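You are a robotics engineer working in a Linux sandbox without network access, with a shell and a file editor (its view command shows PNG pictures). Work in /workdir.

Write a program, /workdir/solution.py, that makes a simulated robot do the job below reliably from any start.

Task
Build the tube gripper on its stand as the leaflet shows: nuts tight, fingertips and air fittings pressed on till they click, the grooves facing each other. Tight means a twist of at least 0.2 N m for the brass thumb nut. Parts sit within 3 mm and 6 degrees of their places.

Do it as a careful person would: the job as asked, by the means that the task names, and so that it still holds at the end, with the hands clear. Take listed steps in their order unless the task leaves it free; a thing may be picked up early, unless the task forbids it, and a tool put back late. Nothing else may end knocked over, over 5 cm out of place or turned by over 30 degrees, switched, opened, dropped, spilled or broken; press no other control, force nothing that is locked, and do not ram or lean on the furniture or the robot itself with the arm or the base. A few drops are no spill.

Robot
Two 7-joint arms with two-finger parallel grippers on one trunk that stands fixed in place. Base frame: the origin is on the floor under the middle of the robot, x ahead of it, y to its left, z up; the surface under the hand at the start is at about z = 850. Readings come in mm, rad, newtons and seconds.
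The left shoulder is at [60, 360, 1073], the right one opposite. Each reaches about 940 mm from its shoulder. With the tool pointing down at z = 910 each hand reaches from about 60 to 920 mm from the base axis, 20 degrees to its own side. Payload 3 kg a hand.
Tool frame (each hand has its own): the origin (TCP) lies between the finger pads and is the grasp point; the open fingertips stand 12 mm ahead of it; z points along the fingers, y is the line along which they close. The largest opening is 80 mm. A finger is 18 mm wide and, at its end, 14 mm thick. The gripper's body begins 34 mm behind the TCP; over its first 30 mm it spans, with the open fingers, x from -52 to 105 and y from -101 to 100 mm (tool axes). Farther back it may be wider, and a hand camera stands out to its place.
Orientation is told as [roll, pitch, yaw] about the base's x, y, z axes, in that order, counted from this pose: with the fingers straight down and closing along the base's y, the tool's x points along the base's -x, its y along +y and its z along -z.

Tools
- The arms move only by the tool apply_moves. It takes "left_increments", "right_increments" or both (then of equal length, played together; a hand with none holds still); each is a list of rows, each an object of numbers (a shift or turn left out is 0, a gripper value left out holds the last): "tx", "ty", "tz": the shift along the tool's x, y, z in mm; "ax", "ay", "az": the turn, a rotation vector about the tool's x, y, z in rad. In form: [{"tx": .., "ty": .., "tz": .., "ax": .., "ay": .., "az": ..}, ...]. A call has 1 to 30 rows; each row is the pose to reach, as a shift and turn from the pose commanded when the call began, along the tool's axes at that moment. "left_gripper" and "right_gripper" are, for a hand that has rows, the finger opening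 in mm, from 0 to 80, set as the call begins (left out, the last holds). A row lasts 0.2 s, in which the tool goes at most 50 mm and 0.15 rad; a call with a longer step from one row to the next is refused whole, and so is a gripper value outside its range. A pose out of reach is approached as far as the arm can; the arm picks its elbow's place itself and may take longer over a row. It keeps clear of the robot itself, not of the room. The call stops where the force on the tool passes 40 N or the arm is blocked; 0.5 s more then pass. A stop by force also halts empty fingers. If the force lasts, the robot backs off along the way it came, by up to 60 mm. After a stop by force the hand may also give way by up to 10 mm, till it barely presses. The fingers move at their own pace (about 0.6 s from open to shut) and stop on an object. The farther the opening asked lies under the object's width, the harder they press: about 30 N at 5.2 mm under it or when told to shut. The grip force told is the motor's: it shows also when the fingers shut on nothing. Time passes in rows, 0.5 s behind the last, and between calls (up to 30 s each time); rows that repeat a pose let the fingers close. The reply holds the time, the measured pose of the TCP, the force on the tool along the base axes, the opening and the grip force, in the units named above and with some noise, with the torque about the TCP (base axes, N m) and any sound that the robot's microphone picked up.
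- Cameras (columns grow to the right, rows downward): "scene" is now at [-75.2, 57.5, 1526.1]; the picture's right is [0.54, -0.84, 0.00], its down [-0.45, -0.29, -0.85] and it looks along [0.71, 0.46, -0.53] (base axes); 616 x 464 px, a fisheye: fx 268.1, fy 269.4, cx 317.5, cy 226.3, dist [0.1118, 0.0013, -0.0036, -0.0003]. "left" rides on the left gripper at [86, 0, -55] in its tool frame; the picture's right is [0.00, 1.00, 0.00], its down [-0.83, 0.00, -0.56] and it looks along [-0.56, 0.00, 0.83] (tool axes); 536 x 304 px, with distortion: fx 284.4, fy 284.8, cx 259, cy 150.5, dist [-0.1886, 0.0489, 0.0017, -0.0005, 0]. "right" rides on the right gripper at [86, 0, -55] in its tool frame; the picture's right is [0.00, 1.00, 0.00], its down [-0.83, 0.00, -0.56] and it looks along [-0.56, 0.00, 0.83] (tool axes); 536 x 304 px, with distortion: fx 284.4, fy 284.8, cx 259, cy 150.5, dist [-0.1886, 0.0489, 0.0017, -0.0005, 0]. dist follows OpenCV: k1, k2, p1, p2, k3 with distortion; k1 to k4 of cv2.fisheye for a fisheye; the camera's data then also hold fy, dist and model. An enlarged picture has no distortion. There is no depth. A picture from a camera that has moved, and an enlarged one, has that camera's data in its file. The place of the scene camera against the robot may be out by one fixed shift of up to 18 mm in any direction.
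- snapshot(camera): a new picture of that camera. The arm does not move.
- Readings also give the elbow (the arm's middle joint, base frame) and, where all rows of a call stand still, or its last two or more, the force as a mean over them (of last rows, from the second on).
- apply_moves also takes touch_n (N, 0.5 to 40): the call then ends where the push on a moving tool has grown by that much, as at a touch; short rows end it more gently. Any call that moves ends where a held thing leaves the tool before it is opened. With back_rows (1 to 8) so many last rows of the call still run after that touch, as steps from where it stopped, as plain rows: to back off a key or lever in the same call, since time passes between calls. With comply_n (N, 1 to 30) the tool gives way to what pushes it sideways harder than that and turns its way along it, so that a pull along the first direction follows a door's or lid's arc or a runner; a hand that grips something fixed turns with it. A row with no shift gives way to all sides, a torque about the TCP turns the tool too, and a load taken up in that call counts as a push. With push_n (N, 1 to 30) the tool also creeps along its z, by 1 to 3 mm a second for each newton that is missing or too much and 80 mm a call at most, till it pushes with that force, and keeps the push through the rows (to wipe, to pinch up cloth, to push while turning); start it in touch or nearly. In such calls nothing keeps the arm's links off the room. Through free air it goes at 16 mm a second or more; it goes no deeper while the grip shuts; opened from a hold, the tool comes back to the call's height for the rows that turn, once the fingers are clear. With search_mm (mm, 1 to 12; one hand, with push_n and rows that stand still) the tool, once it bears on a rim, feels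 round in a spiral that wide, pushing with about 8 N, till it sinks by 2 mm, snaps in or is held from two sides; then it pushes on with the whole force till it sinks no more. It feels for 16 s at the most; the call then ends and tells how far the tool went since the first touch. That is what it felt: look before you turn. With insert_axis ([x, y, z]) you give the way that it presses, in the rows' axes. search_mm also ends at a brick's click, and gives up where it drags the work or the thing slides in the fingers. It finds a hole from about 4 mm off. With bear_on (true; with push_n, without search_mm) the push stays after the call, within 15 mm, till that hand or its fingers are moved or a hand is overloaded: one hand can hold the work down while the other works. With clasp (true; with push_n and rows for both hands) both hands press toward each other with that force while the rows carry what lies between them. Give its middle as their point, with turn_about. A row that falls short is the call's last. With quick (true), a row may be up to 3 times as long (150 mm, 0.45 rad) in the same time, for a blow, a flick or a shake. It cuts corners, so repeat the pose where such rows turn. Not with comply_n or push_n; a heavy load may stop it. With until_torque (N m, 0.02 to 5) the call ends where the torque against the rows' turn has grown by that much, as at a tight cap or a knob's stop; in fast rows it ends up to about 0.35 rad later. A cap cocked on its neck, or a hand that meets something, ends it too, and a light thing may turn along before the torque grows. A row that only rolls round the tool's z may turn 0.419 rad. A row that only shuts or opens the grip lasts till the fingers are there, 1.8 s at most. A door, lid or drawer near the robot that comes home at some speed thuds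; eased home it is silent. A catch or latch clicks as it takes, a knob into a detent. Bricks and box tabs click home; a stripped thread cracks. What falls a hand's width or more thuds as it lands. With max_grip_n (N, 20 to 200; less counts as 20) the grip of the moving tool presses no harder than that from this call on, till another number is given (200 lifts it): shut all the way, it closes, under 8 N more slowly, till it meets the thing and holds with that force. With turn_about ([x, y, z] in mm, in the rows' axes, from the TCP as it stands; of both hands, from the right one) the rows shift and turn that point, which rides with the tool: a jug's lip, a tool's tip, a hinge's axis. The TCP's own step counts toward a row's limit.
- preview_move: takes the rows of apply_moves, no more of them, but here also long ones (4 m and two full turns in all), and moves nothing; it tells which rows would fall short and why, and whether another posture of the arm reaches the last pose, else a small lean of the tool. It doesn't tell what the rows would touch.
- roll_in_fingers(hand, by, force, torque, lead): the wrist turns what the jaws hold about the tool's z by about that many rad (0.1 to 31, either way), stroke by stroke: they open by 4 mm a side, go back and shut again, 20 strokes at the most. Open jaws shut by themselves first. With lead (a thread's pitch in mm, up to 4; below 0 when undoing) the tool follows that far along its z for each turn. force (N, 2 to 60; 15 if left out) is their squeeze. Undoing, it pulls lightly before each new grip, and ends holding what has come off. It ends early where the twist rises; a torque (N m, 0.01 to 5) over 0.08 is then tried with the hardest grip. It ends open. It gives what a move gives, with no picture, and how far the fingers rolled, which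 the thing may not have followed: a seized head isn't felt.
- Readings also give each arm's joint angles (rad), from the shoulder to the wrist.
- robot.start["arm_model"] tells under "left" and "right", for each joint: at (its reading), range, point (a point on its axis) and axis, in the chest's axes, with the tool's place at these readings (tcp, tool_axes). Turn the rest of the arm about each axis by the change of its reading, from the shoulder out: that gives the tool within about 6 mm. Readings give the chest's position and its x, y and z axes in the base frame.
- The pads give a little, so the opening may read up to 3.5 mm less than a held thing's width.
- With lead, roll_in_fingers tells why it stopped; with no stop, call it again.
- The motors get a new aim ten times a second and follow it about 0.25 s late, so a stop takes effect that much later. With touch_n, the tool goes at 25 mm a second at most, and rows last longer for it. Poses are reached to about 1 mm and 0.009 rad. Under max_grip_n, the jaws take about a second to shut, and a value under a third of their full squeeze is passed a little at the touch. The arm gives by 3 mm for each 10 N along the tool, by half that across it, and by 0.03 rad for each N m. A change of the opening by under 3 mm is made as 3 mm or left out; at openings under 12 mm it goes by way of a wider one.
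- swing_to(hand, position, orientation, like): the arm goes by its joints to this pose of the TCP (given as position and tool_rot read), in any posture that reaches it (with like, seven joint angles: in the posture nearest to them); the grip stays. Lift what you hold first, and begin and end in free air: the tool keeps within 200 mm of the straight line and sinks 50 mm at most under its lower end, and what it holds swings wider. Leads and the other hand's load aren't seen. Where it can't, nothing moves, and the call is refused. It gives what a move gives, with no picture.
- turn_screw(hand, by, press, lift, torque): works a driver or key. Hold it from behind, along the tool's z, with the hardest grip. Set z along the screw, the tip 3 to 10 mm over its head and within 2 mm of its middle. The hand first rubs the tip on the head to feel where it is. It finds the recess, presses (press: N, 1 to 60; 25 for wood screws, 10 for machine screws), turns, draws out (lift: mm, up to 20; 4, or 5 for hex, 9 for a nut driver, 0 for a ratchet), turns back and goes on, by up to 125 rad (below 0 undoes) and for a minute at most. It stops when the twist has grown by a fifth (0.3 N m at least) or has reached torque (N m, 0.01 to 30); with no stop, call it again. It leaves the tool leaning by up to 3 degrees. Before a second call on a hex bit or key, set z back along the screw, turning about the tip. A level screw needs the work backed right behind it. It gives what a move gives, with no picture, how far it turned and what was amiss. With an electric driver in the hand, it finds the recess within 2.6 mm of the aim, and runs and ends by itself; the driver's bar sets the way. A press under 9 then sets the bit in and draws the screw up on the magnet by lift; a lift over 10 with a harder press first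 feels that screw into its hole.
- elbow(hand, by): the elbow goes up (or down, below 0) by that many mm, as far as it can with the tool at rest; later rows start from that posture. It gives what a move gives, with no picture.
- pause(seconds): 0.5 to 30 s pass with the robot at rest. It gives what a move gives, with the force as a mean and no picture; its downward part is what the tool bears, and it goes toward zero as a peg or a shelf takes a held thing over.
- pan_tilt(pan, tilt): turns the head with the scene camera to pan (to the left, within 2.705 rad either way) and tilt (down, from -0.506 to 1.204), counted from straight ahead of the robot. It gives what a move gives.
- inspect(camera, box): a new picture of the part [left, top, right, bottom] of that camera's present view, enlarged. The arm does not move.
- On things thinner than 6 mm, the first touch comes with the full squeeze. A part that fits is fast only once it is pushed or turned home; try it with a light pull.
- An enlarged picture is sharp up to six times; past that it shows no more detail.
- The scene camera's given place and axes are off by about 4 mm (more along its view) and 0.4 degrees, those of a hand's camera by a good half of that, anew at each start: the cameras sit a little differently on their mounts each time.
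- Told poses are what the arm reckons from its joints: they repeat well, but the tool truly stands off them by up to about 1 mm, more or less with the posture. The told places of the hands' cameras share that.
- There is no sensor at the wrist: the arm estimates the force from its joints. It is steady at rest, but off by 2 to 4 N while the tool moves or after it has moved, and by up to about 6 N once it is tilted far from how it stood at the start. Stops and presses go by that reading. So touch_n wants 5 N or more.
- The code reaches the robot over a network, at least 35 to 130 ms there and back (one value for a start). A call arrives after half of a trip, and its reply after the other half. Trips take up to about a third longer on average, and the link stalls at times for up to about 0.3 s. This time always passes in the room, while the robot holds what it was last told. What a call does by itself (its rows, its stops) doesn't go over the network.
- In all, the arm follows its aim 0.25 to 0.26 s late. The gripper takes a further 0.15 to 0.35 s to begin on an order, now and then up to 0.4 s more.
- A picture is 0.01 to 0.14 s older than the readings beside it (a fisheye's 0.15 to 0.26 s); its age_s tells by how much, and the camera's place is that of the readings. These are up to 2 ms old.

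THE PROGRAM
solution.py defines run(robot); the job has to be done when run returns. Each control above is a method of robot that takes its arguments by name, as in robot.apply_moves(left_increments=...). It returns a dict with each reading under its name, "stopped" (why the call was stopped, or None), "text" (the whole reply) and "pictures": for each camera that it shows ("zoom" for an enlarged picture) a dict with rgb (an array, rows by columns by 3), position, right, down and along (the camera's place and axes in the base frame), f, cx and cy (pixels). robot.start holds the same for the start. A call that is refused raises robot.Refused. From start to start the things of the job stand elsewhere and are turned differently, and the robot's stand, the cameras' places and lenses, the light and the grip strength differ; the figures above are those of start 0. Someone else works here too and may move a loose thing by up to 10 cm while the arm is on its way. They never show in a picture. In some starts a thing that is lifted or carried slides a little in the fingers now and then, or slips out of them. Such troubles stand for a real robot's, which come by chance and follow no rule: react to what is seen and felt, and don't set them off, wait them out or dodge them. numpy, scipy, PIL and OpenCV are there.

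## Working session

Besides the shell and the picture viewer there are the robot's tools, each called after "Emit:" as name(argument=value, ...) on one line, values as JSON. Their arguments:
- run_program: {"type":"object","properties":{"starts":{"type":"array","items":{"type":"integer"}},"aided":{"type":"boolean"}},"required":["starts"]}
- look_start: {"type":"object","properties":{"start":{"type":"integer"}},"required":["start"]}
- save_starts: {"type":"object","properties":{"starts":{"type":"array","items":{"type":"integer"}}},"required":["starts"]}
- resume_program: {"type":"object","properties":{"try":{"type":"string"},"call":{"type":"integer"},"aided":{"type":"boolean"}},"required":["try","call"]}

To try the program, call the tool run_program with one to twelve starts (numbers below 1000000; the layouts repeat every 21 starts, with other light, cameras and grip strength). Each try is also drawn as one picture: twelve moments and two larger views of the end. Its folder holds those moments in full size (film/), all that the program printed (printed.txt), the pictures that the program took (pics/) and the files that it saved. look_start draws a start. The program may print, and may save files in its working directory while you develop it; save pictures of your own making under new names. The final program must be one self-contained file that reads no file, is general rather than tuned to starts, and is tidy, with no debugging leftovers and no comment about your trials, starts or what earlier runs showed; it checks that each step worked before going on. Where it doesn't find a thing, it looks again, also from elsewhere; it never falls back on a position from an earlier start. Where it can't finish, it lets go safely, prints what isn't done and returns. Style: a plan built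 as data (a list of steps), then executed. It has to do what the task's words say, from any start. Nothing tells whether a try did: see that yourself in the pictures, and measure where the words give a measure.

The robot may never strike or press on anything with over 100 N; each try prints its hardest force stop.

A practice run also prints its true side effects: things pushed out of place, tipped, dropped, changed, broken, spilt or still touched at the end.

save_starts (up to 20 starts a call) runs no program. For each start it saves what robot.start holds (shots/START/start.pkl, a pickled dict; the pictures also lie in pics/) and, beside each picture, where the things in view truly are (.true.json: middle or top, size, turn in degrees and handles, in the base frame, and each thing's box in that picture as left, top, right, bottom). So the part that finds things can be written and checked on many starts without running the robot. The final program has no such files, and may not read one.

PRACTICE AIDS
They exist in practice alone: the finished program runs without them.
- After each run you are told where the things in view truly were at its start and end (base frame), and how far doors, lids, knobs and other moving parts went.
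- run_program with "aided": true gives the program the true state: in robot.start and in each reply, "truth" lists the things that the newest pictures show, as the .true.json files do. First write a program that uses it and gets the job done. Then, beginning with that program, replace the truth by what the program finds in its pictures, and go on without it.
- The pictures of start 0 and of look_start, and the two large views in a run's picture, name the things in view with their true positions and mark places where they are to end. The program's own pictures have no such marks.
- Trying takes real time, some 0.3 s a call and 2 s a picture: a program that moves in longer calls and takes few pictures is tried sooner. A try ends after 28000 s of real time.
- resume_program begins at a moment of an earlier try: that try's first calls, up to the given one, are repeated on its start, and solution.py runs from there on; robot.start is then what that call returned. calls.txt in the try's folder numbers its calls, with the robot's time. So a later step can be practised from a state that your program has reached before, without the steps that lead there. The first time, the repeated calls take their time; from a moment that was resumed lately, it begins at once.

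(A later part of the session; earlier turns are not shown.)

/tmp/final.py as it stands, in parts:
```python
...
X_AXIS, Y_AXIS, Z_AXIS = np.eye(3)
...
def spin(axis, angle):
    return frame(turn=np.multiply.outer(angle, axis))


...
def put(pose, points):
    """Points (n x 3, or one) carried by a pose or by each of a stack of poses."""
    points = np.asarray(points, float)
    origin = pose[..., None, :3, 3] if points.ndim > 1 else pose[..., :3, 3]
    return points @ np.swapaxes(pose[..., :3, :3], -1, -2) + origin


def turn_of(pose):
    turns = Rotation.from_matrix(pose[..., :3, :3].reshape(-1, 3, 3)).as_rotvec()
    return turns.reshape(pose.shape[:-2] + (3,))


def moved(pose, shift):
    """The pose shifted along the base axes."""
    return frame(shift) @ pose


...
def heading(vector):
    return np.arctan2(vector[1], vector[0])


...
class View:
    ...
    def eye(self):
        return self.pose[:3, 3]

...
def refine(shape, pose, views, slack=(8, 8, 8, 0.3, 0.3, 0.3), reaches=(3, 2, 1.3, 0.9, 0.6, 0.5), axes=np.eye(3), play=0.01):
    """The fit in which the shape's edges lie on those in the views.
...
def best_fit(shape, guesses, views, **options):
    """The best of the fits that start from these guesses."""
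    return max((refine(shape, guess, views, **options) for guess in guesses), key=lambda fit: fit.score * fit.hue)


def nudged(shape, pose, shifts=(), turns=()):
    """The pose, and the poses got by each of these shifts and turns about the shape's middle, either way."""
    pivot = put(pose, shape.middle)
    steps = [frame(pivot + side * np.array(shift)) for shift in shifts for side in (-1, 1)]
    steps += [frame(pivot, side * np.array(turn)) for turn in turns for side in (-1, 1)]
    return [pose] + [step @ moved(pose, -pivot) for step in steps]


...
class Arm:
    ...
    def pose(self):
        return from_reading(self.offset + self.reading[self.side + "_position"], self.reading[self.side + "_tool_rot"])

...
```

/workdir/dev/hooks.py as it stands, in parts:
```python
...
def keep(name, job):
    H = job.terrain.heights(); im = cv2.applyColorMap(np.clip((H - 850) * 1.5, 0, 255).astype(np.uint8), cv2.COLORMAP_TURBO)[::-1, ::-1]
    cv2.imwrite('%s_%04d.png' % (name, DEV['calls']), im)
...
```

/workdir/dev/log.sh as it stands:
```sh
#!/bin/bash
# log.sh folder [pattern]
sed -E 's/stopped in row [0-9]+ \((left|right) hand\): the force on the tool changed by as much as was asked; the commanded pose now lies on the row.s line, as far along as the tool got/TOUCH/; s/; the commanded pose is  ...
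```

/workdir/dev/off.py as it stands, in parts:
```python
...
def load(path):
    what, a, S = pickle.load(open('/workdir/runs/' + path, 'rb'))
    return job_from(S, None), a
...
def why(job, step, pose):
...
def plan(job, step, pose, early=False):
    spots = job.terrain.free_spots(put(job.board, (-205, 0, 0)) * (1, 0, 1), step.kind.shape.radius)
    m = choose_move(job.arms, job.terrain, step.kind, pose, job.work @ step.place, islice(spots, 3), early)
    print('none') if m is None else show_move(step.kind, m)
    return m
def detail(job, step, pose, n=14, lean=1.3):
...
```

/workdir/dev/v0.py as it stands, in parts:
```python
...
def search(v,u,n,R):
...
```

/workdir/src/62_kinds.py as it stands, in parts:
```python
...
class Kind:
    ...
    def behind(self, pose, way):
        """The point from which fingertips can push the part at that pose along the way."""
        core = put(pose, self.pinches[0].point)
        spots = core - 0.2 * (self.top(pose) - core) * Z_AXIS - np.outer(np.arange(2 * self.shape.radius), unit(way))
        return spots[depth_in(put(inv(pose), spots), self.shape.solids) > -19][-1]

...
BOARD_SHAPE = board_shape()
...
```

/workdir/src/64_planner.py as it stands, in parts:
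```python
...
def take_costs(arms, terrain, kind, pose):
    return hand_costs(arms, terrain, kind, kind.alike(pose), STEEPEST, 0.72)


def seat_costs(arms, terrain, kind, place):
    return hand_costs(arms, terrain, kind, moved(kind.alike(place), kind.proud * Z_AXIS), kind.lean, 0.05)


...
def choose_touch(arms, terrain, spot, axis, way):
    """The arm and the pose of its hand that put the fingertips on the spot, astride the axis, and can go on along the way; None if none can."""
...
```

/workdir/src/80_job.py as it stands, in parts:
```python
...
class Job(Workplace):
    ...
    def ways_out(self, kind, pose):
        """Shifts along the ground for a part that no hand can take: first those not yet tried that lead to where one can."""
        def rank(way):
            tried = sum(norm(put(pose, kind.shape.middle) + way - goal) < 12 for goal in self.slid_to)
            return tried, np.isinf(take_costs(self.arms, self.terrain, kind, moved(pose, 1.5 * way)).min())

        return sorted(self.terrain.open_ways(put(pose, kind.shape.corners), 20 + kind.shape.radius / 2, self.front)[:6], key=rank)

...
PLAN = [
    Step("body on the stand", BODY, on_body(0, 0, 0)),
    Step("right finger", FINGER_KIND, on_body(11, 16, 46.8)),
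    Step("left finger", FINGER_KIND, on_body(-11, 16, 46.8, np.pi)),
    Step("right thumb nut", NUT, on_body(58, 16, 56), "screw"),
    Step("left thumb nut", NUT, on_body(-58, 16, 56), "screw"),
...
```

```bash
cd /workdir; for r in runs/*_start{28,49,70,91,7,112}; do echo -n "$r: "; W=200 dev/log.sh $(basename $r) "survey|board " | tr '\n' '|' | cut -c1-250; echo; done 2>/dev/null; ls runs/038_start112/*.png; cat dev/hooks.py | head -120
```

```text
runs/027_start28:  12 12s board [702.08 85.14] 255.89 620.39| 78 76s survey [709.04 59.3 859. ] -0.09 96694|

runs/029_start49:  12 12s board [711.42 71.94] 257.61 618.77| 77 74s survey [709.21 59.34 859. ] 0.29 103009| 645 1001s survey [709.55 59.61 858.99] 0.35 104932| 734 1105s survey [709.71 58.98 858.99] 0.24 109080|

runs/030_start49:  614 944s survey [709.53 59.48 858.99] 0.36 110849|

runs/032_start70:  12 14s board [698.64 71.09] 257.74 621.13| 79 81s survey [708.53 59.71 859. ] 0.38 101377|

runs/037_start91:  12 14s board [713.96 56.31] 257.26 621.26| 93 93s survey [708.47 60.31 859. ] -0.17 114455| 431 683s survey [707.38 60.4 858.99] 0.06 124692|

runs/007_start7: 
runs/023_start7:  12 12s board [715.52 64.01] 254.65 614.74| 77 78s survey [710.2 58.58 859. ] 0.13 111640|

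runs/038_start112:  12 13s board [734.05 69.03] 263.0 628.15| 91 98s survey [730.72 58.18 859. ] -4.87 115933| 412 759s survey [733.91 57.14 859. ] -6.55 125846| 560 1080s survey [733.16 56.96 859. ] -6.51 107851|

runs/038_start112/film.png
runs/038_start112/stuck_0628.png
runs/038_start112/terrain_0091.png
runs/038_start112/terrain_0412.png
runs/038_start112/terrain_0560.png
# development hooks, appended to the program in development builds only
import pickle, time, os, sys, resource
np.set_printoptions(precision=2, suppress=True, linewidth=200)
cv2.setNumThreads(1)
DEV = dict(calls=0, time=0.0, truth={}, shots=0, t0=time.process_time())
SKIP = ()
LOG = sys.stdout if 'OFFLINE' in globals() else open('log.txt', 'w')
class Counted:
    def __init__(self, robot): self.real, self.start, self.Refused = robot, robot.start, robot.Refused
    def __getattr__(self, name):
        if name.startswith('__') or name == 'real': raise AttributeError(name)
        def call(**k):
            DEV['calls'] += 1
            r = getattr(self.real, name)(**k)
            DEV['time'] = r.get('time', DEV['time'])
            if r.get('truth'): DEV['truth'] = r['truth']
            for line in r.get('text', '').split('\n'):
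                if line.startswith(('sound', 'heard', 'microphone')): say('SOUND', line, repr(r.get('heard')))
            return r
        return call
    def __reduce__(self): return (type(None), ())
def say(*a):
    print('%4d %5.0fs' % (DEV['calls'], DEV['time']), *[round(float(x), 2) if isinstance(x, (float, np.floating)) else x for x in a], flush=True, file=LOG)
def overlay(shape, pose, v, size=300):
    P, _, sh = shape.outline(put(inv(pose), v.eye)); P = put(pose, P[sh]); u = v.pixels(P[v.shows(P)])
    im = np.clip(v.image, 0, 255).astype(np.uint8).copy()
    for a in u: cv2.circle(im, tuple(np.round(a * 16).astype(int).tolist()), 12, (255, 0, 255), -1, cv2.LINE_AA, 4)
    return np.ascontiguousarray(im[:304, :536][::-1, ::-1])
def show(what, kind, fit, views, prior=None):
    mid = put(fit.pose, kind.shape.middle)
    txt = '%s %s share %.2f score %.0f col %.2f at %s up %s low %.1f' % (what, kind.name, fit.share, fit.score, fit.colour, mid.round(1), fit.pose[2, :3], put(fit.pose, kind.shape.corners)[:, 2].min())
    if prior is not None: txt += ' d %s %s deg' % (mid - put(prior, kind.shape.middle), np.degrees(turn_of(fit.pose @ inv(prior))).round(1))
    say(txt + ('' if fit.sure else ' UNSURE'))
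    os.makedirs('fits', exist_ok=True)
    ims = [cv2.copyMakeBorder(i, 0, 304 - i.shape[0], 0, 536 - i.shape[1], 0) for i in (overlay(kind.shape, fit.pose, v) for v in views)]
    im = np.hstack(ims); cv2.putText(im, '%d %s %.2f' % (DEV['calls'], what, fit.share), (4, 16), 0, .55, (255, 255, 0), 1)
    cv2.imwrite('fits/%04d_%s.jpg' % (DEV['calls'], what.split()[0]), im[..., ::-1])
    if KEEP_VIEWS:
        small = [(v.pose, v.focal, v.centre, v.image, v.blinds) for v in views]
        pickle.dump((what, kind.name, fit.pose, prior, small, kind.shape if kind.name == STAND.name else None), open('fits/%04d_%s.pkl' % (DEV['calls'], what.split()[0]), 'wb'), protocol=4) if kind.name != STAND.name else None
KEEP_VIEWS = True
def show_move(kind, move):
    a, b = move.source @ move.grasp, move.target @ move.grasp
    ang = lambda T: np.degrees([np.arccos(min(1, -T[2, 2])) * np.sign(T[2, 0] + 1e-6), heading(-T[:3, 0])]).round()
    say('move', move.arm.side, 'final' if move.final else 'rest', 'width', move.width, 'tcp in part', move.grasp[:3, 3].round(1), 'pick', ang(a), 'put', ang(b), 'to', move.target[:3, 3].round(), 'up', move.target[2, :3],
        'cpu %.0f mem %d' % (time.process_time() - DEV['t0'], resource.getrusage(0).ru_maxrss / 1024))
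def keep(name, job):
    H = job.terrain.heights(); im = cv2.applyColorMap(np.clip((H - 850) * 1.5, 0, 255).astype(np.uint8), cv2.COLORMAP_TURBO)[::-1, ::-1]
    cv2.imwrite('%s_%04d.png' % (name, DEV['calls']), im)
def state_of(job):
    return dict(board=job.board, work=job.work, built=vars(job.built), surveys=job.surveys, points=job.terrain.points.astype(np.float32), colours=job.terrain.colours.astype(np.float32),
                scans=[[(v.pose, v.focal, v.centre, v.image, v.blinds) for v in vs] for vs in job.scans[:1] + job.scans[1:][-1:]],
                arms=[dict(chain=vars(a.chain), lens=a.lens, offset=a.offset, correction=a.correction, home=a.home, side=a.side, reading={k: v for k, v in a.reading.items() if k != 'pictures'}) for a in job.arms])
def view_from(t):
    v = View.__new__(View); v.pose, v.focal, v.centre, im, v.blinds = t; v.image = im; v.size = np.array(im.shape[1::-1]); return v
def job_from(S, robot):
    job = Job.__new__(Job); job.robot = robot; job.terrain = Terrain(); job.terrain.add(S['points'], S['colours'])
    job.board, job.work, job.surveys = S['board'], S['work'], S['surveys']; job.built = Shape(1); vars(job.built).update(S['built'])
    job.work_lost = False; job.slid_to = []; job.scans = [[view_from(t) for t in vs] for vs in S['scans']]; job.arms = []
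    for A in S['arms']:
        a = Arm.__new__(Arm); vars(a).update(A); a.clicked = False; a.misses = []; a.chain = Chain.__new__(Chain); vars(a.chain).update(A["chain"]); a.chain.low[3] = Chain.BENT_ELBOW; a.robot = robot; job.arms.append(a)
    job.map_ground(); return job
def checkpoint(job, what, *a):
    if not CHECKPOINTS: return
    if what == 'nomove': a = ([s.place is a[0].place for s in PLAN].index(True), a[1])
    if what == 'over':
        step, move, held, home = a
        a = (PLAN.index(step), dict(vars(move), arm=job.arms.index(move.arm)), held, home)
    os.makedirs('state', exist_ok=True)
    pickle.dump((what, a, state_of(job)), open('state/%04d_%s.pkl' % (DEV['calls'], what), 'wb'))
CHECKPOINTS = True
def dev_do(job, step):
    try: job.do(step)
    except Stuck as e:
        say('FAILED', step.name, e); print('FAILED', step.name, e); checkpoint(job, 'stuck'); job.clear_off()
```

```bash
cd /workdir; cat > /tmp/b1.py <<'EOF'
import re,glob,numpy as np,os
rows=[]
for f in sorted(glob.glob('/workdir/runs/0[23]*_start*/log.txt')):
    t=open(f).read()
    b=re.search(r'board \[\s*([-\d.]+)\s+([-\d.]+)',t); s=re.search(r'survey \[\s*([-\d.]+)\s+([-\d.]+)\s+[-\d.]+\s*\] ([-\d.]+)',t)
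    if b and s:
        n=int(f.split('start')[1].split('/')[0])
        rows.append((n%21,n,f.split('/')[-2],*map(float,b.groups()),*map(float,s.groups())))
rows.sort()
for lay in range(21):
    R=[r for r in rows if r[0]==lay]
    if not R: continue
    med=np.median([r[5:] for r in R],0)
    print(lay,med.round(1),' '.join('%d:(%+.0f %+.0f|%+.0f %+.0f %+.1f)'%(r[1],r[3]-med[0],r[4]-med[1],r[5]-med[0],r[6]-med[1],r[7]-med[2]) for r in R))
EOF
python /tmp/b1.py | cut -c1-260; du -sh runs; df -h /workdir | tail -1
```

```text
0 [7.723e+02 1.531e+02 5.000e-01] 0:(+5 -0|-0 +0 -0.0) 0:(+4 -1|-1 -0 -0.0) 21:(+11 -3|+1 -1 +0.0) 42:(+14 +2|+3 -0 -0.1) 63:(-13 +6|+0 +0 +0.2) 84:(-11 +7|-2 +0 +0.2)
1 [654.1 109.1  -0.8] 1:(-5 -3|-0 +1 -0.0) 1:(-7 -3|-1 +1 -0.0) 22:(+13 -4|+1 -1 +0.0) 43:(-0 +11|+1 -1 -0.2) 64:(-7 +8|+0 +1 +0.1) 85:(-1 -12|-0 -2 +0.5)
2 [666.8 144.6  -3. ] 2:(-16 +2|+0 +0 +0.1) 2:(-17 +2|-0 +0 -0.0) 2:(-17 +2|-0 +0 +0.0) 23:(+5 -9|+1 -3 -0.2) 44:(-5 +9|-1 +0 +0.1) 65:(-3 +3|+1 -1 +0.1) 86:(+14 +9|+1 -1 -0.3)
3 [ 6.746e+02  1.387e+02 -3.000e-01] 3:(+2 +10|+1 +0 +0.0) 3:(+1 +9|-0 +1 +0.4) 24:(+6 +5|+1 +0 +0.1) 45:(-8 -12|-1 -0 -0.0) 66:(+11 -8|+0 -1 -0.2) 87:(+5 -6|-1 -0 -0.0)
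4 [ 5.945e+02  5.200e+01 -5.000e-01] 4:(-3 -12|+0 +0 +0.1) 4:(-4 -12|-0 +0 +0.0) 4:(-4 -12|-0 +0 +0.0) 25:(+20 +6|+1 -1 +0.0) 46:(+7 +14|-1 -2 -0.1) 67:(+8 +6|+1 -0 -0.2) 88:(+15 -2|+1 +0 -0.3)
5 [608.9  59.8   0. ] 5:(+0 +12|+0 +0 +0.0) 5:(+1 +11|-0 +0 +0.0) 5:(+0 +11|-0 +0 +0.0) 26:(-2 -8|-2 +0 +0.1) 47:(+13 +7|+0 -1 -0.1) 68:(+7 +14|+2 -1 -0.3) 89:(+17 -8|+2 -3 -0.5)
6 [ 6.595e+02 -3.920e+01  1.000e-01] 6:(-12 +14|+0 +1 +0.1) 6:(-12 +14|-0 +1 +0.1) 6:(-12 +14|+0 +1 +0.0) 27:(+9 +8|+1 -1 -0.5) 48:(-4 -15|+1 -3 -0.6) 69:(-14 +11|-1 +0 +0.1) 90:(+9 -4|-0 -1 -0.2)
7 [709.1  59.3   0. ] 7:(+6 +5|+1 -1 +0.1) 28:(-7 +26|-0 -0 -0.1) 49:(+2 +13|+0 +0 +0.3) 70:(-10 +12|-1 +0 +0.4) 91:(+5 -3|-1 +1 -0.2) 112:(+25 +10|+22 -1 -4.9)
8 [6.082e+02 2.095e+02 2.000e-01] 8:(-6 -13|-0 +0 +0.0) 8:(-7 -13|-0 -0 -0.0) 29:(+0 +10|+0 +0 +0.3) 50:(+8 -5|-0 -0 -0.4) 71:(+19 +1|+1 +0 -0.8) 92:(-1 -10|+0 -0 +0.1)
9 [652.8 187.1   2.6] 9:(-9 -6|+0 -1 +0.0) 30:(-5 -8|-1 +0 -0.0) 51:(+8 -5|+1 -1 -0.2) 72:(-20 +8|+1 +0 +0.0) 93:(-4 +13|-0 +1 +0.0)
10 [608.  209.2  -0. ] 10:(-6 +14|-0 +0 +0.0) 10:(-6 +14|-1 +0 -0.1) 10:(-6 +14|-1 -0 -0.1) 31:(+3 +10|+2 +1 +0.2) 52:(-9 +2|+0 -0 +0.3) 73:(+12 -6|+1 -1 -0.4) 94:(-20 -6|+0 +0 +0.2)
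11 [6.582e+02 6.020e+01 1.000e-01] 11:(-11 -8|+1 +0 +0.2) 11:(-11 -9|+1 +0 +0.1) 32:(-19 -0|-2 +1 -0.1) 53:(-10 -6|-1 -1 -0.2) 74:(+12 +2|+0 -1 +0.0) 95:(-4 +7|-0 -0 -0.0)
12 [ 6.422e+02  4.480e+01 -1.000e-01] 12:(-8 -9|-0 -1 -0.2) 33:(-7 -1|-0 +0 +0.2) 54:(+7 +4|+3 +0 +0.0) 75:(-9 +7|+0 +0 -0.0) 96:(-15 -1|+0 -0 +0.0)
13 [664.6  74.3  -1. ] 13:(-9 -1|-0 +2 +0.4) 34:(+20 -10|+0 -1 -0.1) 55:(-8 +1|+0 +0 +0.0) 76:(-16 -14|-0 +0 +0.2) 97:(+9 -14|+2 -1 -0.3)
14 [6.153e+02 1.578e+02 5.000e-01] 14:(+7 -0|+1 -0 -0.1) 14:(+7 -0|+1 -0 -0.0) 14:(+7 -1|+1 +0 -0.1) 35:(-15 -15|-1 +0 +0.2) 56:(-9 -11|-1 +0 +0.3) 77:(-12 -6|-1 -0 +0.0)
15 [608.4 160.4  -0. ] 15:(+15 -8|+1 -0 +0.1) 36:(+3 +2|+2 +0 -0.1) 57:(+1 -8|-1 -2 -0.1) 78:(-2 -4|-1 +0 +0.4)
16 [667.2  97.2   1.4] 16:(-9 -14|+0 -0 +0.1) 37:(-4 +17|-0 +1 +0.2) 58:(-18 -4|-1 +0 -0.2) 79:(+5 +4|+0 -0 -0.1)
17 [732.4 214.   -2.1] 17:(-14 +11|+0 +0 -0.0) 38:(+13 -5|+1 -1 +0.0) 59:(-17 -5|-1 -0 +0.0) 80:(+8 +7|-0 +0 -0.4)
18 [ 6.43e+02  1.86e+02 -2.00e-01] 18:(+15 -4|+0 -1 -0.0) 39:(-19 +11|-3 +2 +0.6) 60:(-4 -12|-0 -0 +0.0) 81:(+3 +7|+0 +0 -0.1)
19 [6.083e+02 1.589e+02 1.000e-01] 19:(+4 -7|-1 -0 -0.4) 40:(-3 +14|+0 +4 +0.1) 61:(+1 -10|-0 -0 +0.0) 82:(+9 +9|+2 +0 -0.0)
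36G	runs
/dev/vda        252G   37G   45G  46% /
```

```bash
cd /workdir; cat > /tmp/b2.py <<'EOF'
import sys,glob,time; sys.path.insert(0,'/workdir/dev')
from off import *
rng=np.random.default_rng(0)
opts=dict(slack=(20, 20, 0.01, 1e-4, 1e-4, 0.1), reaches=(25, 18, 12, 8, 5, 3, 2, 1.5))
for run in ['038_start112','038_start97','038_start86','037_start91','037_start84','038_start88','036_start71','038_start92']:
    fs=sorted(glob.glob('/workdir/runs/%s/state/*_step.pkl'%run))
    if not fs: continue
    job,a=load(fs[0].split('runs/')[1]); views=job.scans[0]
    t0=time.time()
    ref=best_fit(BOARD_SHAPE,nudged(BOARD_SHAPE,job.board,20*np.eye(3)[:2],[0.08*Z_AXIS]),views,**opts)
    print(run,len(views),'ref',ref.pose[:2,3],'%.2f'%np.degrees(heading(ref.pose[:3,0])),'share %.2f score %.0f'%(ref.share,ref.score),'t %.1f'%(time.time()-t0), 'stored', refine(BOARD_SHAPE,job.board,views,**opts).share)
    bad1=bad2=0;N=10;sh=[]
    for k in range(N):
        ang=rng.uniform(0,2*np.pi); g=moved(ref.pose@spin(Z_AXIS,rng.uniform(-.04,.04)),32*np.array([np.cos(ang),np.sin(ang),0]))
        f1=refine(BOARD_SHAPE,g,views,**opts)
        f2=best_fit(BOARD_SHAPE,nudged(BOARD_SHAPE,g,20*np.eye(3)[:2]),views,**opts)
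        e=lambda f: norm((f.pose-ref.pose)[:3,3])+300*norm(turn_of(f.pose@inv(ref.pose)))
        bad1+=e(f1)>5; bad2+=e(f2)>5
        if e(f1)>5: sh.append(round(f1.share,2))
    print('   bad single',bad1,'multi',bad2,sh,flush=True)
EOF
python /tmp/b2.py
```

```text
038_start112 10 ref [709.85  57.88] -0.50 share 0.52 score 80 t 1.1 stored 0.22512177488125193
   bad single 7 multi 4 [np.float64(0.59), np.float64(0.22), np.float64(0.59), np.float64(0.58), np.float64(0.24), np.float64(0.41), np.float64(0.51)]
038_start97 10 ref [665.6   73.53] -1.04 share 0.60 score 134 t 1.2 stored 0.5826592693006696
   bad single 6 multi 1 [np.float64(0.22), np.float64(0.18), np.float64(0.33), np.float64(0.2), np.float64(0.52), np.float64(0.19)]
038_start86 10 ref [667.49 143.74] -3.05 share 0.64 score 157 t 1.1 stored 0.6390647495774409
   bad single 7 multi 0 [np.float64(0.46), np.float64(0.46), np.float64(0.13), np.float64(0.25), np.float64(0.46), np.float64(0.58), np.float64(0.45)]
037_start91 10 ref [709.22  59.91] -0.37 share 0.62 score 152 t 1.0 stored 0.6048301644334362
   bad single 5 multi 0 [np.float64(0.21), np.float64(0.52), np.float64(0.43), np.float64(0.27), np.float64(0.2)]
037_start84 10 ref [770.44 153.33] 0.65 share 0.67 score 172 t 1.2 stored 0.6707277163566715
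   bad single 9 multi 0 [np.float64(0.3), np.float64(0.24), np.float64(0.46), np.float64(0.18), np.float64(0.19), np.float64(0.16), np.float64(0.18), np.float64(0.18), np.float64(0.19)]
038_start88 10 ref [594.66  52.11] -0.65 share 0.71 score 200 t 1.2 stored 0.703943303934656
   bad single 6 multi 0 [np.float64(0.19), np.float64(0.48), np.float64(0.21), np.float64(0.44), np.float64(0.48), np.float64(0.41)]
036_start71 10 ref [608.01 209.76] -0.10 share 0.64 score 158 t 1.2 stored 0.6440188353990063
   bad single 6 multi 0 [np.float64(0.17), np.float64(0.46), np.float64(0.47), np.float64(0.49), np.float64(0.57), np.float64(0.19)]
038_start92 10 ref [608.37 209.09] 0.32 share 0.65 score 171 t 1.4 stored 0.653957624648499
   bad single 8 multi 0 [np.float64(0.4), np.float64(0.6), np.float64(0.15), np.float64(0.18), np.float64(0.15), np.float64(0.43), np.float64(0.51), np.float64(0.6)]
```

```bash
cd /workdir/dev; cat > /tmp/a1.py <<'EOF'
import sys; sys.path.insert(0,'/workdir/dev')
from off import *
for st in ('0351','0590'):
    job,a = load('038_start97/state/%s_nomove.pkl'%st)
    step,pose = PLAN[a[0]],a[1]
    print(pose.round(2))
    print('low', put(pose, step.kind.shape.corners)[:,2].min())
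    why(job, step, pose)
    print('take', take_costs(job.arms, job.terrain, step.kind, pose).min(), 'seat', seat_costs(job.arms, job.terrain, step.kind, job.work@step.place).min())
    plan(job, step, pose)
    detail(job, step, pose, 6)
    print(job.ways_out(step.kind,pose))
    for way in job.ways_out(step.kind,pose):
        sp=step.kind.behind(pose,way); c=choose_touch(job.arms,job.terrain,sp,pose[:3,2],way)
        print(way,sp,c is not None)
    keep('/tmp/t'+st, job)
EOF
python /tmp/a1.py; ls /tmp/t0*
```

```text
[[ -0.     0.98  -0.21 580.6 ]
 [  0.     0.21   0.98 -28.42]
 [  1.     0.    -0.   858.88]
 [  0.     0.     0.     1.  ]]
low 859.0114135742188
take left 1 min 2.0 {-75: (40, 40)}
take right 1 min 2.1 {-75: (40, 40)}
seat left 22 min 0.0 {-90: (0, 0), 0: (0, 0), 180: (0, 0)}
seat right 22 min 0.1 {0: (0, 0), 90: (0, 0), 180: (0, 0)}
take 2.0350156 seat 0.04811855
none
left
  head/slant (-78, 40) w 18 tcp [580. -24. 876.] fingers 1.0 hand 3.2 room 0.53 wrist 169 [ 0.7   0.93  0.09  1.15 -0.43  1.68 -0.49]
  head/slant (-78, 45) w 18 tcp [580. -25. 875.] fingers 0.6 hand -3.5 room 0.39 wrist 158 [ 0.73  1.02  0.07  1.01 -0.46  1.8  -0.51]
  head/slant (-78, 50) w 18 tcp [580. -25. 875.] fingers 0.3 hand -10.1 room 0.21 wrist 172 [ 0.77  1.13  0.05  0.83 -0.49  1.94 -0.55]
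  head/slant (-78, 25) w 18 tcp [579. -22. 877.] fingers 2.6 hand -10.6 room 0.85 wrist 190 [ 0.62  0.73  0.11  1.47 -0.34  1.32 -0.49]
  head/slant (102, -25) w 18 tcp [579. -22. 877.] fingers 2.6 hand -10.6 room 0.01 wrist 190 [ 0.62  0.73  0.11  1.47 -0.34  1.32 -3.64]
  head/slant (-78, 30) w 18 tcp [579. -23. 877.] fingers 2.0 hand -10.9 room 0.75 wrist 185 [ 0.65  0.79  0.1   1.37 -0.37  1.44 -0.48]
right
  head/slant (-78, 40) w 18 tcp [580. -24. 876.] fingers 1.0 hand 3.2 room 1.03 wrist 166 [0.31 0.48 0.16 2.01 0.98 0.75 1.02]
  head/slant (-78, 45) w 18 tcp [580. -25. 875.] fingers 0.6 hand -3.5 room 1.04 wrist 157 [0.29 0.49 0.15 2.   1.08 0.81 0.93]
  head/slant (-78, 50) w 18 tcp [580. -25. 875.] fingers 0.3 hand -10.1 room 1.04 wrist 149 [0.27 0.51 0.15 1.99 1.16 0.88 0.86]
  head/slant (-78, 25) w 18 tcp [579. -22. 877.] fingers 2.6 hand -10.6 room 0.71 wrist 151 [0.36 0.45 0.16 2.02 0.61 0.63 1.37]
  head/slant (102, -25) w 18 tcp [579. -22. 877.] fingers 2.6 hand -10.6 room 0.93 wrist 151 [ 0.36  0.45  0.16  2.02  0.61  0.63 -1.77]
  head/slant (-78, 30) w 18 tcp [579. -23. 877.] fingers 2.0 hand -10.9 room 0.83 wrist 176 [0.34 0.46 0.16 2.02 0.75 0.66 1.24]
[array([-15.22,  36.74,   0.  ]), array([-28.12,  28.12,   0.  ]), array([-15.22, -36.74,   0.  ]), array([-28.12, -28.12,   0.  ]), array([ 0.  , 39.77,  0.  ]), array([15.22, 36.74,  0.  ])]
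[-15.22  36.74   0.  ] [593.   -44.37 853.76] False
[-28.12  28.12   0.  ] [609.61 -34.45 853.76] False
[-15.22 -36.74   0.  ] [590.33  39.71 853.76] False
[-28.12 -28.12   0.  ] [596.88  23.53 853.76] False
[ 0.   39.77  0.  ] [574.25 -49.09 853.76] False
[15.22 36.74  0.  ] [555.88 -43.44 853.76] False
[[  0.     0.98  -0.21 580.58]
 [  0.     0.21   0.98 -28.65]
 [  1.    -0.    -0.   858.87]
 [  0.     0.     0.     1.  ]]
low 859.0077514648438
take left 1 min 0.7 {-75: (40, 40)}
take right 1 min 0.8 {-75: (40, 40)}
seat left 14 min 0.1 {-90: (0, 0), 0: (0, 0), 180: (0, 0)}
seat right 14 min 0.1 {0: (0, 0), 90: (0, 0), 180: (0, 0)}
take 0.72783875 seat 0.09039473
none
left
  head/slant (-78, 40) w 18 tcp [580. -25. 876.] fingers 1.0 hand 3.1 room 0.52 wrist 166 [ 0.7   0.93  0.09  1.14 -0.43  1.68 -0.49]
  head/slant (-78, 45) w 18 tcp [580. -25. 875.] fingers 0.6 hand -3.5 room 0.38 wrist 154 [ 0.73  1.02  0.07  1.   -0.46  1.81 -0.51]
  head/slant (-78, 30) w 18 tcp [579. -23. 877.] fingers 2.0 hand -9.9 room 0.75 wrist 181 [ 0.65  0.79  0.1   1.37 -0.37  1.44 -0.49]
  head/slant (102, -30) w 18 tcp [579. -23. 877.] fingers 2.0 hand -9.9 room 0.02 wrist 181 [ 0.65  0.79  0.1   1.37 -0.37  1.44 -3.63]
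  head/slant (-78, 50) w 18 tcp [580. -26. 875.] fingers 0.3 hand -10.2 room 0.21 wrist 168 [ 0.77  1.13  0.05  0.83 -0.49  1.94 -0.55]
  head/slant (-78, 25) w 18 tcp [579. -23. 877.] fingers 2.6 hand -18.6 room 0.85 wrist 186 [ 0.62  0.73  0.11  1.47 -0.34  1.32 -0.5 ]
right
  head/slant (-78, 40) w 18 tcp [580. -25. 876.] fingers 1.0 hand 3.1 room 1.03 wrist 166 [0.31 0.48 0.16 2.01 0.98 0.75 1.03]
  head/slant (-78, 45) w 18 tcp [580. -25. 875.] fingers 0.6 hand -3.5 room 1.04 wrist 160 [0.29 0.49 0.15 2.   1.08 0.81 0.94]
  head/slant (-78, 30) w 18 tcp [579. -23. 877.] fingers 2.0 hand -9.9 room 0.83 wrist 172 [0.34 0.46 0.16 2.02 0.75 0.66 1.24]
  head/slant (102, -30) w 18 tcp [579. -23. 877.] fingers 2.0 hand -9.9 room 0.96 wrist 172 [ 0.34  0.46  0.16  2.02  0.75  0.66 -1.9 ]
  head/slant (-78, 50) w 18 tcp [580. -26. 875.] fingers 0.3 hand -10.2 room 1.04 wrist 153 [0.27 0.51 0.15 1.99 1.16 0.88 0.86]
  head/slant (-78, 55) w 18 tcp [580. -26. 874.] fingers -0.0 hand -16.8 room 1.05 wrist 144 [0.25 0.53 0.14 1.98 1.23 0.95 0.79]
[array([-15.22,  36.74,   0.  ]), array([-28.12,  28.12,   0.  ]), array([-15.22, -36.74,   0.  ]), array([-28.12, -28.12,   0.  ]), array([ 0.  , 39.77,  0.  ]), array([15.22, 36.74,  0.  ])]
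[-15.22  36.74   0.  ] [593.03 -44.59 853.76] False
[-28.12  28.12   0.  ] [609.64 -34.67 853.76] False
[-15.22 -36.74   0.  ] [590.35  39.48 853.76] False
[-28.12 -28.12   0.  ] [596.91  23.31 853.76] False
[ 0.   39.77  0.  ] [574.28 -49.32 853.76] False
[15.22 36.74  0.  ] [555.91 -43.66 853.76] False
/tmp/t0351_0000.png
/tmp/t0590_0000.png
```

```bash
cd /workdir; cat src/20_view.py src/30_shape.py | sed -n 1,180p
```

```text
# ---------------------------------------------------------------- pictures

class View:
    """A picture without distortion, its camera's pose, and the solids (the hand's own fingers) that hide part of it."""

    def __init__(self, picture, correction=np.eye(4), blinds=()):
        self.pose = from_axes(picture["right"], picture["down"], picture["along"], picture["position"]) @ correction
        self.focal, self.centre = picture["f"], np.array([picture["cx"], picture["cy"]])
        self.size = np.array(picture["rgb"].shape[1::-1])
        self.image = cv2.GaussianBlur(np.uint8(picture["rgb"]), (0, 0), 0.7)
        self.blinds = blinds

    @property
    def eye(self):
        return self.pose[:3, 3]

    def pixels(self, points):
        local = (points - self.eye) @ self.pose[:3, :3]
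        return self.focal * local[..., :2] / np.maximum(local[..., 2:], 1) + self.centre

    def scale(self, points):
        """Pixels to the millimetre at these points."""
        return self.focal / np.maximum((points - self.eye) @ self.pose[:3, 2], 1)

    def rays(self, pixels):
        return (pixels - self.centre) / self.focal @ self.pose[:3, :2].T + self.pose[:3, 2]

    def on_level(self, pixels, height):
        rays = self.rays(pixels)
        return self.eye + rays * ((height - self.eye[2]) / rays[..., 2])[..., None]

    def shows(self, points):
        pixels = self.pixels(points)
        return ((pixels > 4) & (pixels < self.size - 5)).all(-1) & ~hidden(points, self.eye, self.blinds)

    def colours(self, pixels):
        if not len(pixels):
            return np.zeros(pixels.shape[:-1] + (3,), np.float32)
        grid = pixels.astype(np.float32).reshape(len(pixels), -1, 2)
        found = cv2.remap(self.image, grid, None, cv2.INTER_LINEAR, borderMode=cv2.BORDER_REPLICATE)
        return np.float32(found).reshape(pixels.shape[:-1] + (3,))


def hull(corners):
    """The planes (outward normal, offset) of the convex solid round these corners."""
    planes = ConvexHull(corners).equations
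    return planes[np.unique(planes.round(3), axis=0, return_index=True)[1]]


def hidden(points, eye, solids):
    """Which points the eye cannot see because one of the convex solids is in the way; both may be stacked."""
    result = np.zeros(points.shape[:-1], bool)
    for planes in solids:
        here = points @ planes[:, :3].T + planes[:, 3] + 0.1
        there = (eye @ planes[:, :3].T + planes[:, 3] + 0.1)[..., None, :]
        cut = here / (here - there + 1e-9)
        enters = np.where(here > 0, np.where(there < 0, cut, 2), 0).max(-1)
        leaves = np.where((there > 0) & (here <= 0), cut, 1).min(-1)
        result |= enters < leaves
    return result


def coloured(rgb, name):
    """Which of these colours go by that name."""
    if not rgb.size:
        return np.zeros(rgb.shape[:-1], bool)
    hsv = cv2.cvtColor(np.float32(rgb).reshape(-1, 1, 3) / 255, cv2.COLOR_RGB2HSV).reshape(rgb.shape)
    low, high = COLOURS[name]
    return ((hsv >= low) & (hsv <= high)).all(-1)
# ---------------------------------------------------------------- shapes

class Shape:
    """A thing's edges, its colours and the convex solids that it is made of.

    An edge is sampled every step mm, as rows of: point, piece of edge, outward direction of a fillet, radius of a fillet or rod.
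    """

    def __init__(self, step):
        self.step, self.edges = step, np.zeros((0, 10))
        self.paints, self.pieces, self.solids = [], [], []

    def mark(self, points, pieces, outward=(0, 0, 0), radius=0.0):
        rows = np.zeros((len(points), 10))
        rows[:, :3], rows[:, 3:6], rows[:, 6:9], rows[:, 9] = points, pieces, outward, radius
        self.edges = np.vstack([self.edges, rows])

    def line(self, start, end, trim=0.6, outward=(0, 0, 0), radius=0.0):
        way = np.subtract(end, start)
        length = norm(way) - 2 * trim
        count = max(1, round(length / self.step))
        self.mark(start + np.outer(trim + length * (np.arange(count) + 0.5) / count, unit(way)), unit(way) * length / count, outward, radius)

    def ring(self, x, y, z, radius):
        spokes = circle(max(8, round(2 * np.pi * radius / self.step)))
        self.mark(radius * spokes + (x, y, z), np.cross(Z_AXIS, spokes) * 2 * np.pi * radius / len(spokes))

    def rim(self, outline, z, trim=0.6):
        for start, end in zip(outline, outline[1:] + outline[:1]):
            self.line((*start, z), (*end, z), trim)

    def solid(self, corners):
        self.pieces.append(np.array(corners, float))
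        self.solids.append(hull(corners))

    def block(self, xs, ys, zs, fillet=0.0, corner=0.0, bottom=False):
        """A box whose upright edges are rounded by corner, and its top and bottom edges by fillet."""
        middle, half = np.mean([xs, ys, zs], 1), np.ptp([xs, ys, zs], 1) / 2
        for way, a, b in product(np.eye(3), (-1, 1), (-1, 1)):
            outward = a * np.roll(way, 1) + b * np.roll(way, 2)
            radius, trim = (corner, fillet) if way[2] else (fillet, corner)
            if bottom or outward[2] >= 0:
                axis = middle + outward * (half - radius)
                self.line(axis - way * half, axis + way * half, trim + 0.5, unit(outward), radius)
        self.solid(middle + (half - 0.3 * np.array([corner, corner, fillet])) * list(product((-1, 1), repeat=3)))

    def rod(self, x, y, zs, radius, rims=(), colour=None):
        for end in rims:
            self.ring(x, y, zs[end], radius)
        for side in (-1, 1):
            self.line((x, y, zs[0]), (x, y, zs[1]), 0.2, radius=side * radius)
        self.solid(np.vstack([radius * circle(12) + (x, y, z) for z in zs]))
        if colour:
            self.paints.append((colour, radius * circle(12) + (x, y, np.mean(zs))))

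    def joined(self, other, pose):
        """This shape with another set on it at that pose."""
        both, turn = Shape(self.step), pose[:3, :3].T
        both.edges, both.paints = self.edges, self.paints
        both.mark(put(pose, other.edges[:, :3]), other.edges[:, 3:6] @ turn, other.edges[:, 6:9] @ turn, other.edges[:, 9])
        both.pieces, both.solids = self.pieces + [put(pose, piece) for piece in other.pieces], self.solids + other.solids_at(pose)
        return both

    def solids_at(self, pose):
        return [planes @ inv(pose) for planes in self.solids]

    @cached_property
    def corners(self):
        return np.vstack(self.pieces)

    @cached_property
    def points(self):
        """Points all over the boxes round its pieces."""
        return skin([np.column_stack([piece.min(0), piece.max(0)]) for piece in self.pieces], 7)

    @cached_property
    def middle(self):
        return (self.corners.min(0) + self.corners.max(0)) / 2

    @cached_property
    def radius(self):
        return norm(self.corners - self.middle, axis=1).max()

    def outline(self, eye):
        """The edge points as seen from the eye (or from each of a stack), the piece of edge at each, and which of them show."""
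        axis, pieces, outward, radius = np.hsplit(self.edges, [3, 6, 9])
        across = np.cross(unit(pieces), eye[..., None, :] - axis)
        near = np.minimum(np.abs(radius) / np.maximum(norm(across, axis=-1, keepdims=True), 1e-6), 1)
        side = np.sign((across * outward).sum(-1, keepdims=True) + 1e-6 * radius)
        grazed = near * unit(np.cross(across, pieces)) + side * np.sqrt(1 - near ** 2) * unit(across)
        on_fillet = (grazed * outward).sum(-1, keepdims=True) >= 0.707 * norm(outward, axis=1, keepdims=True)
        points = axis + np.abs(radius) * np.where(on_fillet, grazed, outward)
        return points, pieces, ~hidden(points, eye, self.solids)


def skin(boxes, spacing):
    """Points all over the faces of these boxes."""
    points = []
    for box in np.array(boxes, float):
        grid = np.array(list(product(*(np.linspace(low, high, int((high - low) / spacing) + 2) for low, high in box))))
        points.append(grid[(np.isclose(grid, box[:, 0]) | np.isclose(grid, box[:, 1])).any(1)])
    return np.vstack(points)


def circle(count):
    angles = np.arange(count) * 2 * np.pi / count
    return np.column_stack([np.cos(angles), np.sin(angles), np.zeros(count)])
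```

```bash
cd /workdir; cat src/55_arm.py; cat src/10_geometry.py | head -80
```

```text
# ---------------------------------------------------------------- one arm with its hand and camera

class Arm:
    def __init__(self, robot, side):
        start = robot.start
        self.robot, self.side, self.reading = robot, side, start
        self.chain = Chain(start["arm_model"][side], from_axes(*start["chest axes"], start["chest position"]))
        self.lens = start["pictures"][side]
        self.offset, self.correction = np.zeros(3), np.eye(4)
        self.clicked, self.misses = False, []  # in the present step: whether a click was heard, and the poses at which something failed
        self.home = from_reading((420, np.sign(self.chain.shoulder[1]) * 470, 1200), (0, 0, 0))

    @property
    def pose(self):
        return from_reading(self.offset + self.reading[self.side + "_position"], self.reading[self.side + "_tool_rot"])

    @property
    def gap(self):
        return self.reading[self.side + "_finger_gap"]

    @property
    def joints(self):
        return np.array(self.reading[self.side + "_joint angles"])

    @property
    def push(self):
        """The force with which the hand bears down."""
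        return self.reading[self.side + "_wrist_force"][2]

    @property
    def holding(self):
        return self.gap > 4 and self.reading[self.side + "_grasp_force"] > 10

    def at(self, pose, within):
        """Whether the hand is within so many mm of the pose, and turned to match."""
        miss = inv(self.pose) @ pose
        return norm(miss[:3, 3]) < within and norm(turn_of(miss)) < within / 50

    def rows(self, steps, jaws=None, **options):
        """Play one call of steps, each a pose in the tool's present frame; tells why it was stopped, if it was."""
        rows = [dict(zip(("tx", "ty", "tz", "ax", "ay", "az"), [*step[:3, 3].tolist(), *turn_of(step).tolist()])) for step in steps]
        if jaws is not None:
            options[self.side + "_gripper"] = float(np.clip(jaws, 0, 80))
        self.reading = self.robot.apply_moves(**{self.side + "_increments": rows}, **options)
        self.clicked |= any(sound in self.reading["text"].partition("heard:")[2] for sound in ("snap", "click"))
        return self.reading["stopped"]

    def follow(self, poses, stride=40, **options):
        """Go through the poses along straight lines, stride mm a row."""
        route = [self.pose]
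        for pose in poses:
            step = inv(route[-1]) @ pose
            count = int(max(norm(step[:3, 3]) / stride, norm(turn_of(step)) / 0.13)) + 1
            route.extend(between(route[-1], pose, np.arange(1, count + 1) / count))
        route = np.array(route + route[-1:])
        for first in range(0, len(route) - 1, 22):
            stopped = self.rows(inv(route[first]) @ route[first + 1:first + 23], **options)
            if stopped:
                return stopped

    def settle(self, pose):
        """Go to a pose near by, and make up for what the arm falls short of it."""
        for _ in range(3):
            if self.follow([pose], 15) or self.at(pose, 0.3):
                break

    def lift(self, height):
        self.follow([moved(self.pose, height * Z_AXIS)], 15)

    def jaws(self, gap):
        self.rows([np.eye(4)] * 3, gap)

    def roll(self, angle, pace=0.38, **options):
        """Turn the hand about its own axis, by pace a row."""
        count = int(abs(angle) / pace) + 1
        return self.rows(spin(Z_AXIS, angle * np.arange(1, count + 1) / count), **options)

    def swing(self, pose):
        """Go to the pose by the joints, which also brings them back to their easiest posture."""
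        like = self.chain.solve(pose[None])[0][0]
        if np.abs(self.joints - like).max() > 0.4 or not self.at(pose, 10):
            with suppress(self.robot.Refused):
                self.robot.swing_to(hand=self.side, position=pose[:3, 3].tolist(), orientation=to_angles(pose).tolist(), like=like.tolist())
            self.reading = self.robot.pause(seconds=0.5)
            say('swung', self.side, self.joints)  # dev

    def unlock(self):
        """Bend the elbow again if it has been stretched straight."""
        if self.joints[3] < 0.45:
            say('HOP unlock', self.joints)  # dev
            self.swing(moved(self.pose, 40 * unit(self.chain.shoulder - self.pose[:3, 3]) + 15 * Z_AXIS))

    def picture(self, middle, zoom):
        """An enlarged picture of the camera's view about that pixel."""
        size = np.array(self.lens["rgb"].shape[1::-1])
        half = size / 2 / np.clip(zoom, 1, 6)
        middle = np.clip(middle, half, size - half)
        box = np.concatenate([middle - half, middle + half]).round().astype(int).tolist()
        picture = self.robot.inspect(camera=self.side, box=box)["pictures"]["zoom"]
        self.offset = self.offset + picture["position"] - put(self.pose, CAMERA[:3, 3])
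        return View(picture, self.correction, pads_shape(self.gap).solids_at(self.pose))

    def look(self, point, radius):
        """An enlarged picture of what lies within radius of the point."""
        local = put(inv(self.pose @ CAMERA @ self.correction), point)
        flat = local[:2] / local[2]
        bend = 1 + self.lens["dist"][0] * (flat @ flat) + self.lens["dist"][1] * (flat @ flat) ** 2
        middle = self.lens["f"] * bend * flat + (self.lens["cx"], self.lens["cy"])
        return self.picture(middle, self.lens["rgb"].shape[0] / 2 / (self.lens["f"] * radius / local[2]))

    def calibrate(self):
        """Find how the camera sits on its mount from where it sees the hand's own pads; tells whether it saw them well."""
        self.correction = np.eye(4)
        self.jaws(80)
        views = [self.look(put(self.pose, (0, side * 45, 1)), 16) for side in (-1, 1)]
        for view in views:
            view.pose, view.blinds = CAMERA, ()
        pads = pads_shape(self.gap)
        guesses = frame(np.array(list(product((-4.5, -1.5, 1.5, 4.5), (-4.5, -1.5, 1.5, 4.5), range(-9, 10, 3)))) @ CAMERA[:3, :3].T)
        fit = best_fit(pads, guesses, views, slack=(3, 3, 3, 0.003, 0.003, 0.003))
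        say('calibrate', fit.share)  # dev
        if fit.sure:
            self.correction = inv(fit.pose @ CAMERA) @ CAMERA
        return fit.share > 0.72
# ---------------------------------------------------------------- poses (4 x 4 matrices, mm)

DOWN = np.diag([-1.0, 1.0, -1.0])
X_AXIS, Y_AXIS, Z_AXIS = np.eye(3)


def frame(shift=(0, 0, 0), turn=(0, 0, 0)):
    """The pose with this shift and rotation vector; stacks of either give a stack of poses."""
    shift, turn = np.broadcast_arrays(np.asarray(shift, float), np.asarray(turn, float))
    pose = np.zeros(shift.shape[:-1] + (4, 4))
    pose[..., :3, :3] = Rotation.from_rotvec(turn.reshape(-1, 3).copy()).as_matrix().reshape(shift.shape[:-1] + (3, 3))
    pose[..., :3, 3] = shift
    pose[..., 3, 3] = 1
    return pose


def spin(axis, angle):
    return frame(turn=np.multiply.outer(angle, axis))


def from_axes(x, y, z, origin=(0, 0, 0)):
    u, _, vt = np.linalg.svd(np.column_stack([x, y, z]))
    pose = frame(origin)
    pose[:3, :3] = u @ vt
    return pose


def from_reading(position, angles):
    return from_axes(*(Rotation.from_euler("xyz", angles).as_matrix() @ DOWN).T, position)


def to_angles(pose):
    return Rotation.from_matrix(pose[:3, :3] @ DOWN).as_euler("xyz")


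def put(pose, points):
    """Points (n x 3, or one) carried by a pose or by each of a stack of poses."""
    points = np.asarray(points, float)
    origin = pose[..., None, :3, 3] if points.ndim > 1 else pose[..., :3, 3]
    return points @ np.swapaxes(pose[..., :3, :3], -1, -2) + origin


def turn_of(pose):
    turns = Rotation.from_matrix(pose[..., :3, :3].reshape(-1, 3, 3)).as_rotvec()
    return turns.reshape(pose.shape[:-2] + (3,))


def moved(pose, shift):
    """The pose shifted along the base axes."""
    return frame(shift) @ pose


def unit(vectors):
    vectors = np.asarray(vectors, float)
    return vectors / np.maximum(norm(vectors, axis=-1, keepdims=True), 1e-9)


def between(a, b, share):
    """The pose (or poses) that share of the way from a to b."""
    step = inv(a) @ b
    return a @ frame(np.multiply.outer(share, step[:3, 3]), np.multiply.outer(share, turn_of(step)))


def heading(vector):
    return np.arctan2(vector[1], vector[0])


def tipped_to(pose, own_axis, direction):
    """The pose turned about its origin, by the shortest way, till own_axis lies along direction."""
    axis = pose[:3, :3] @ own_axis
    cross = np.cross(axis, direction)
    result = spin(unit(cross), np.arctan2(norm(cross), axis @ direction)) @ pose
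    result[:3, 3] = pose[:3, 3]
    return result
```

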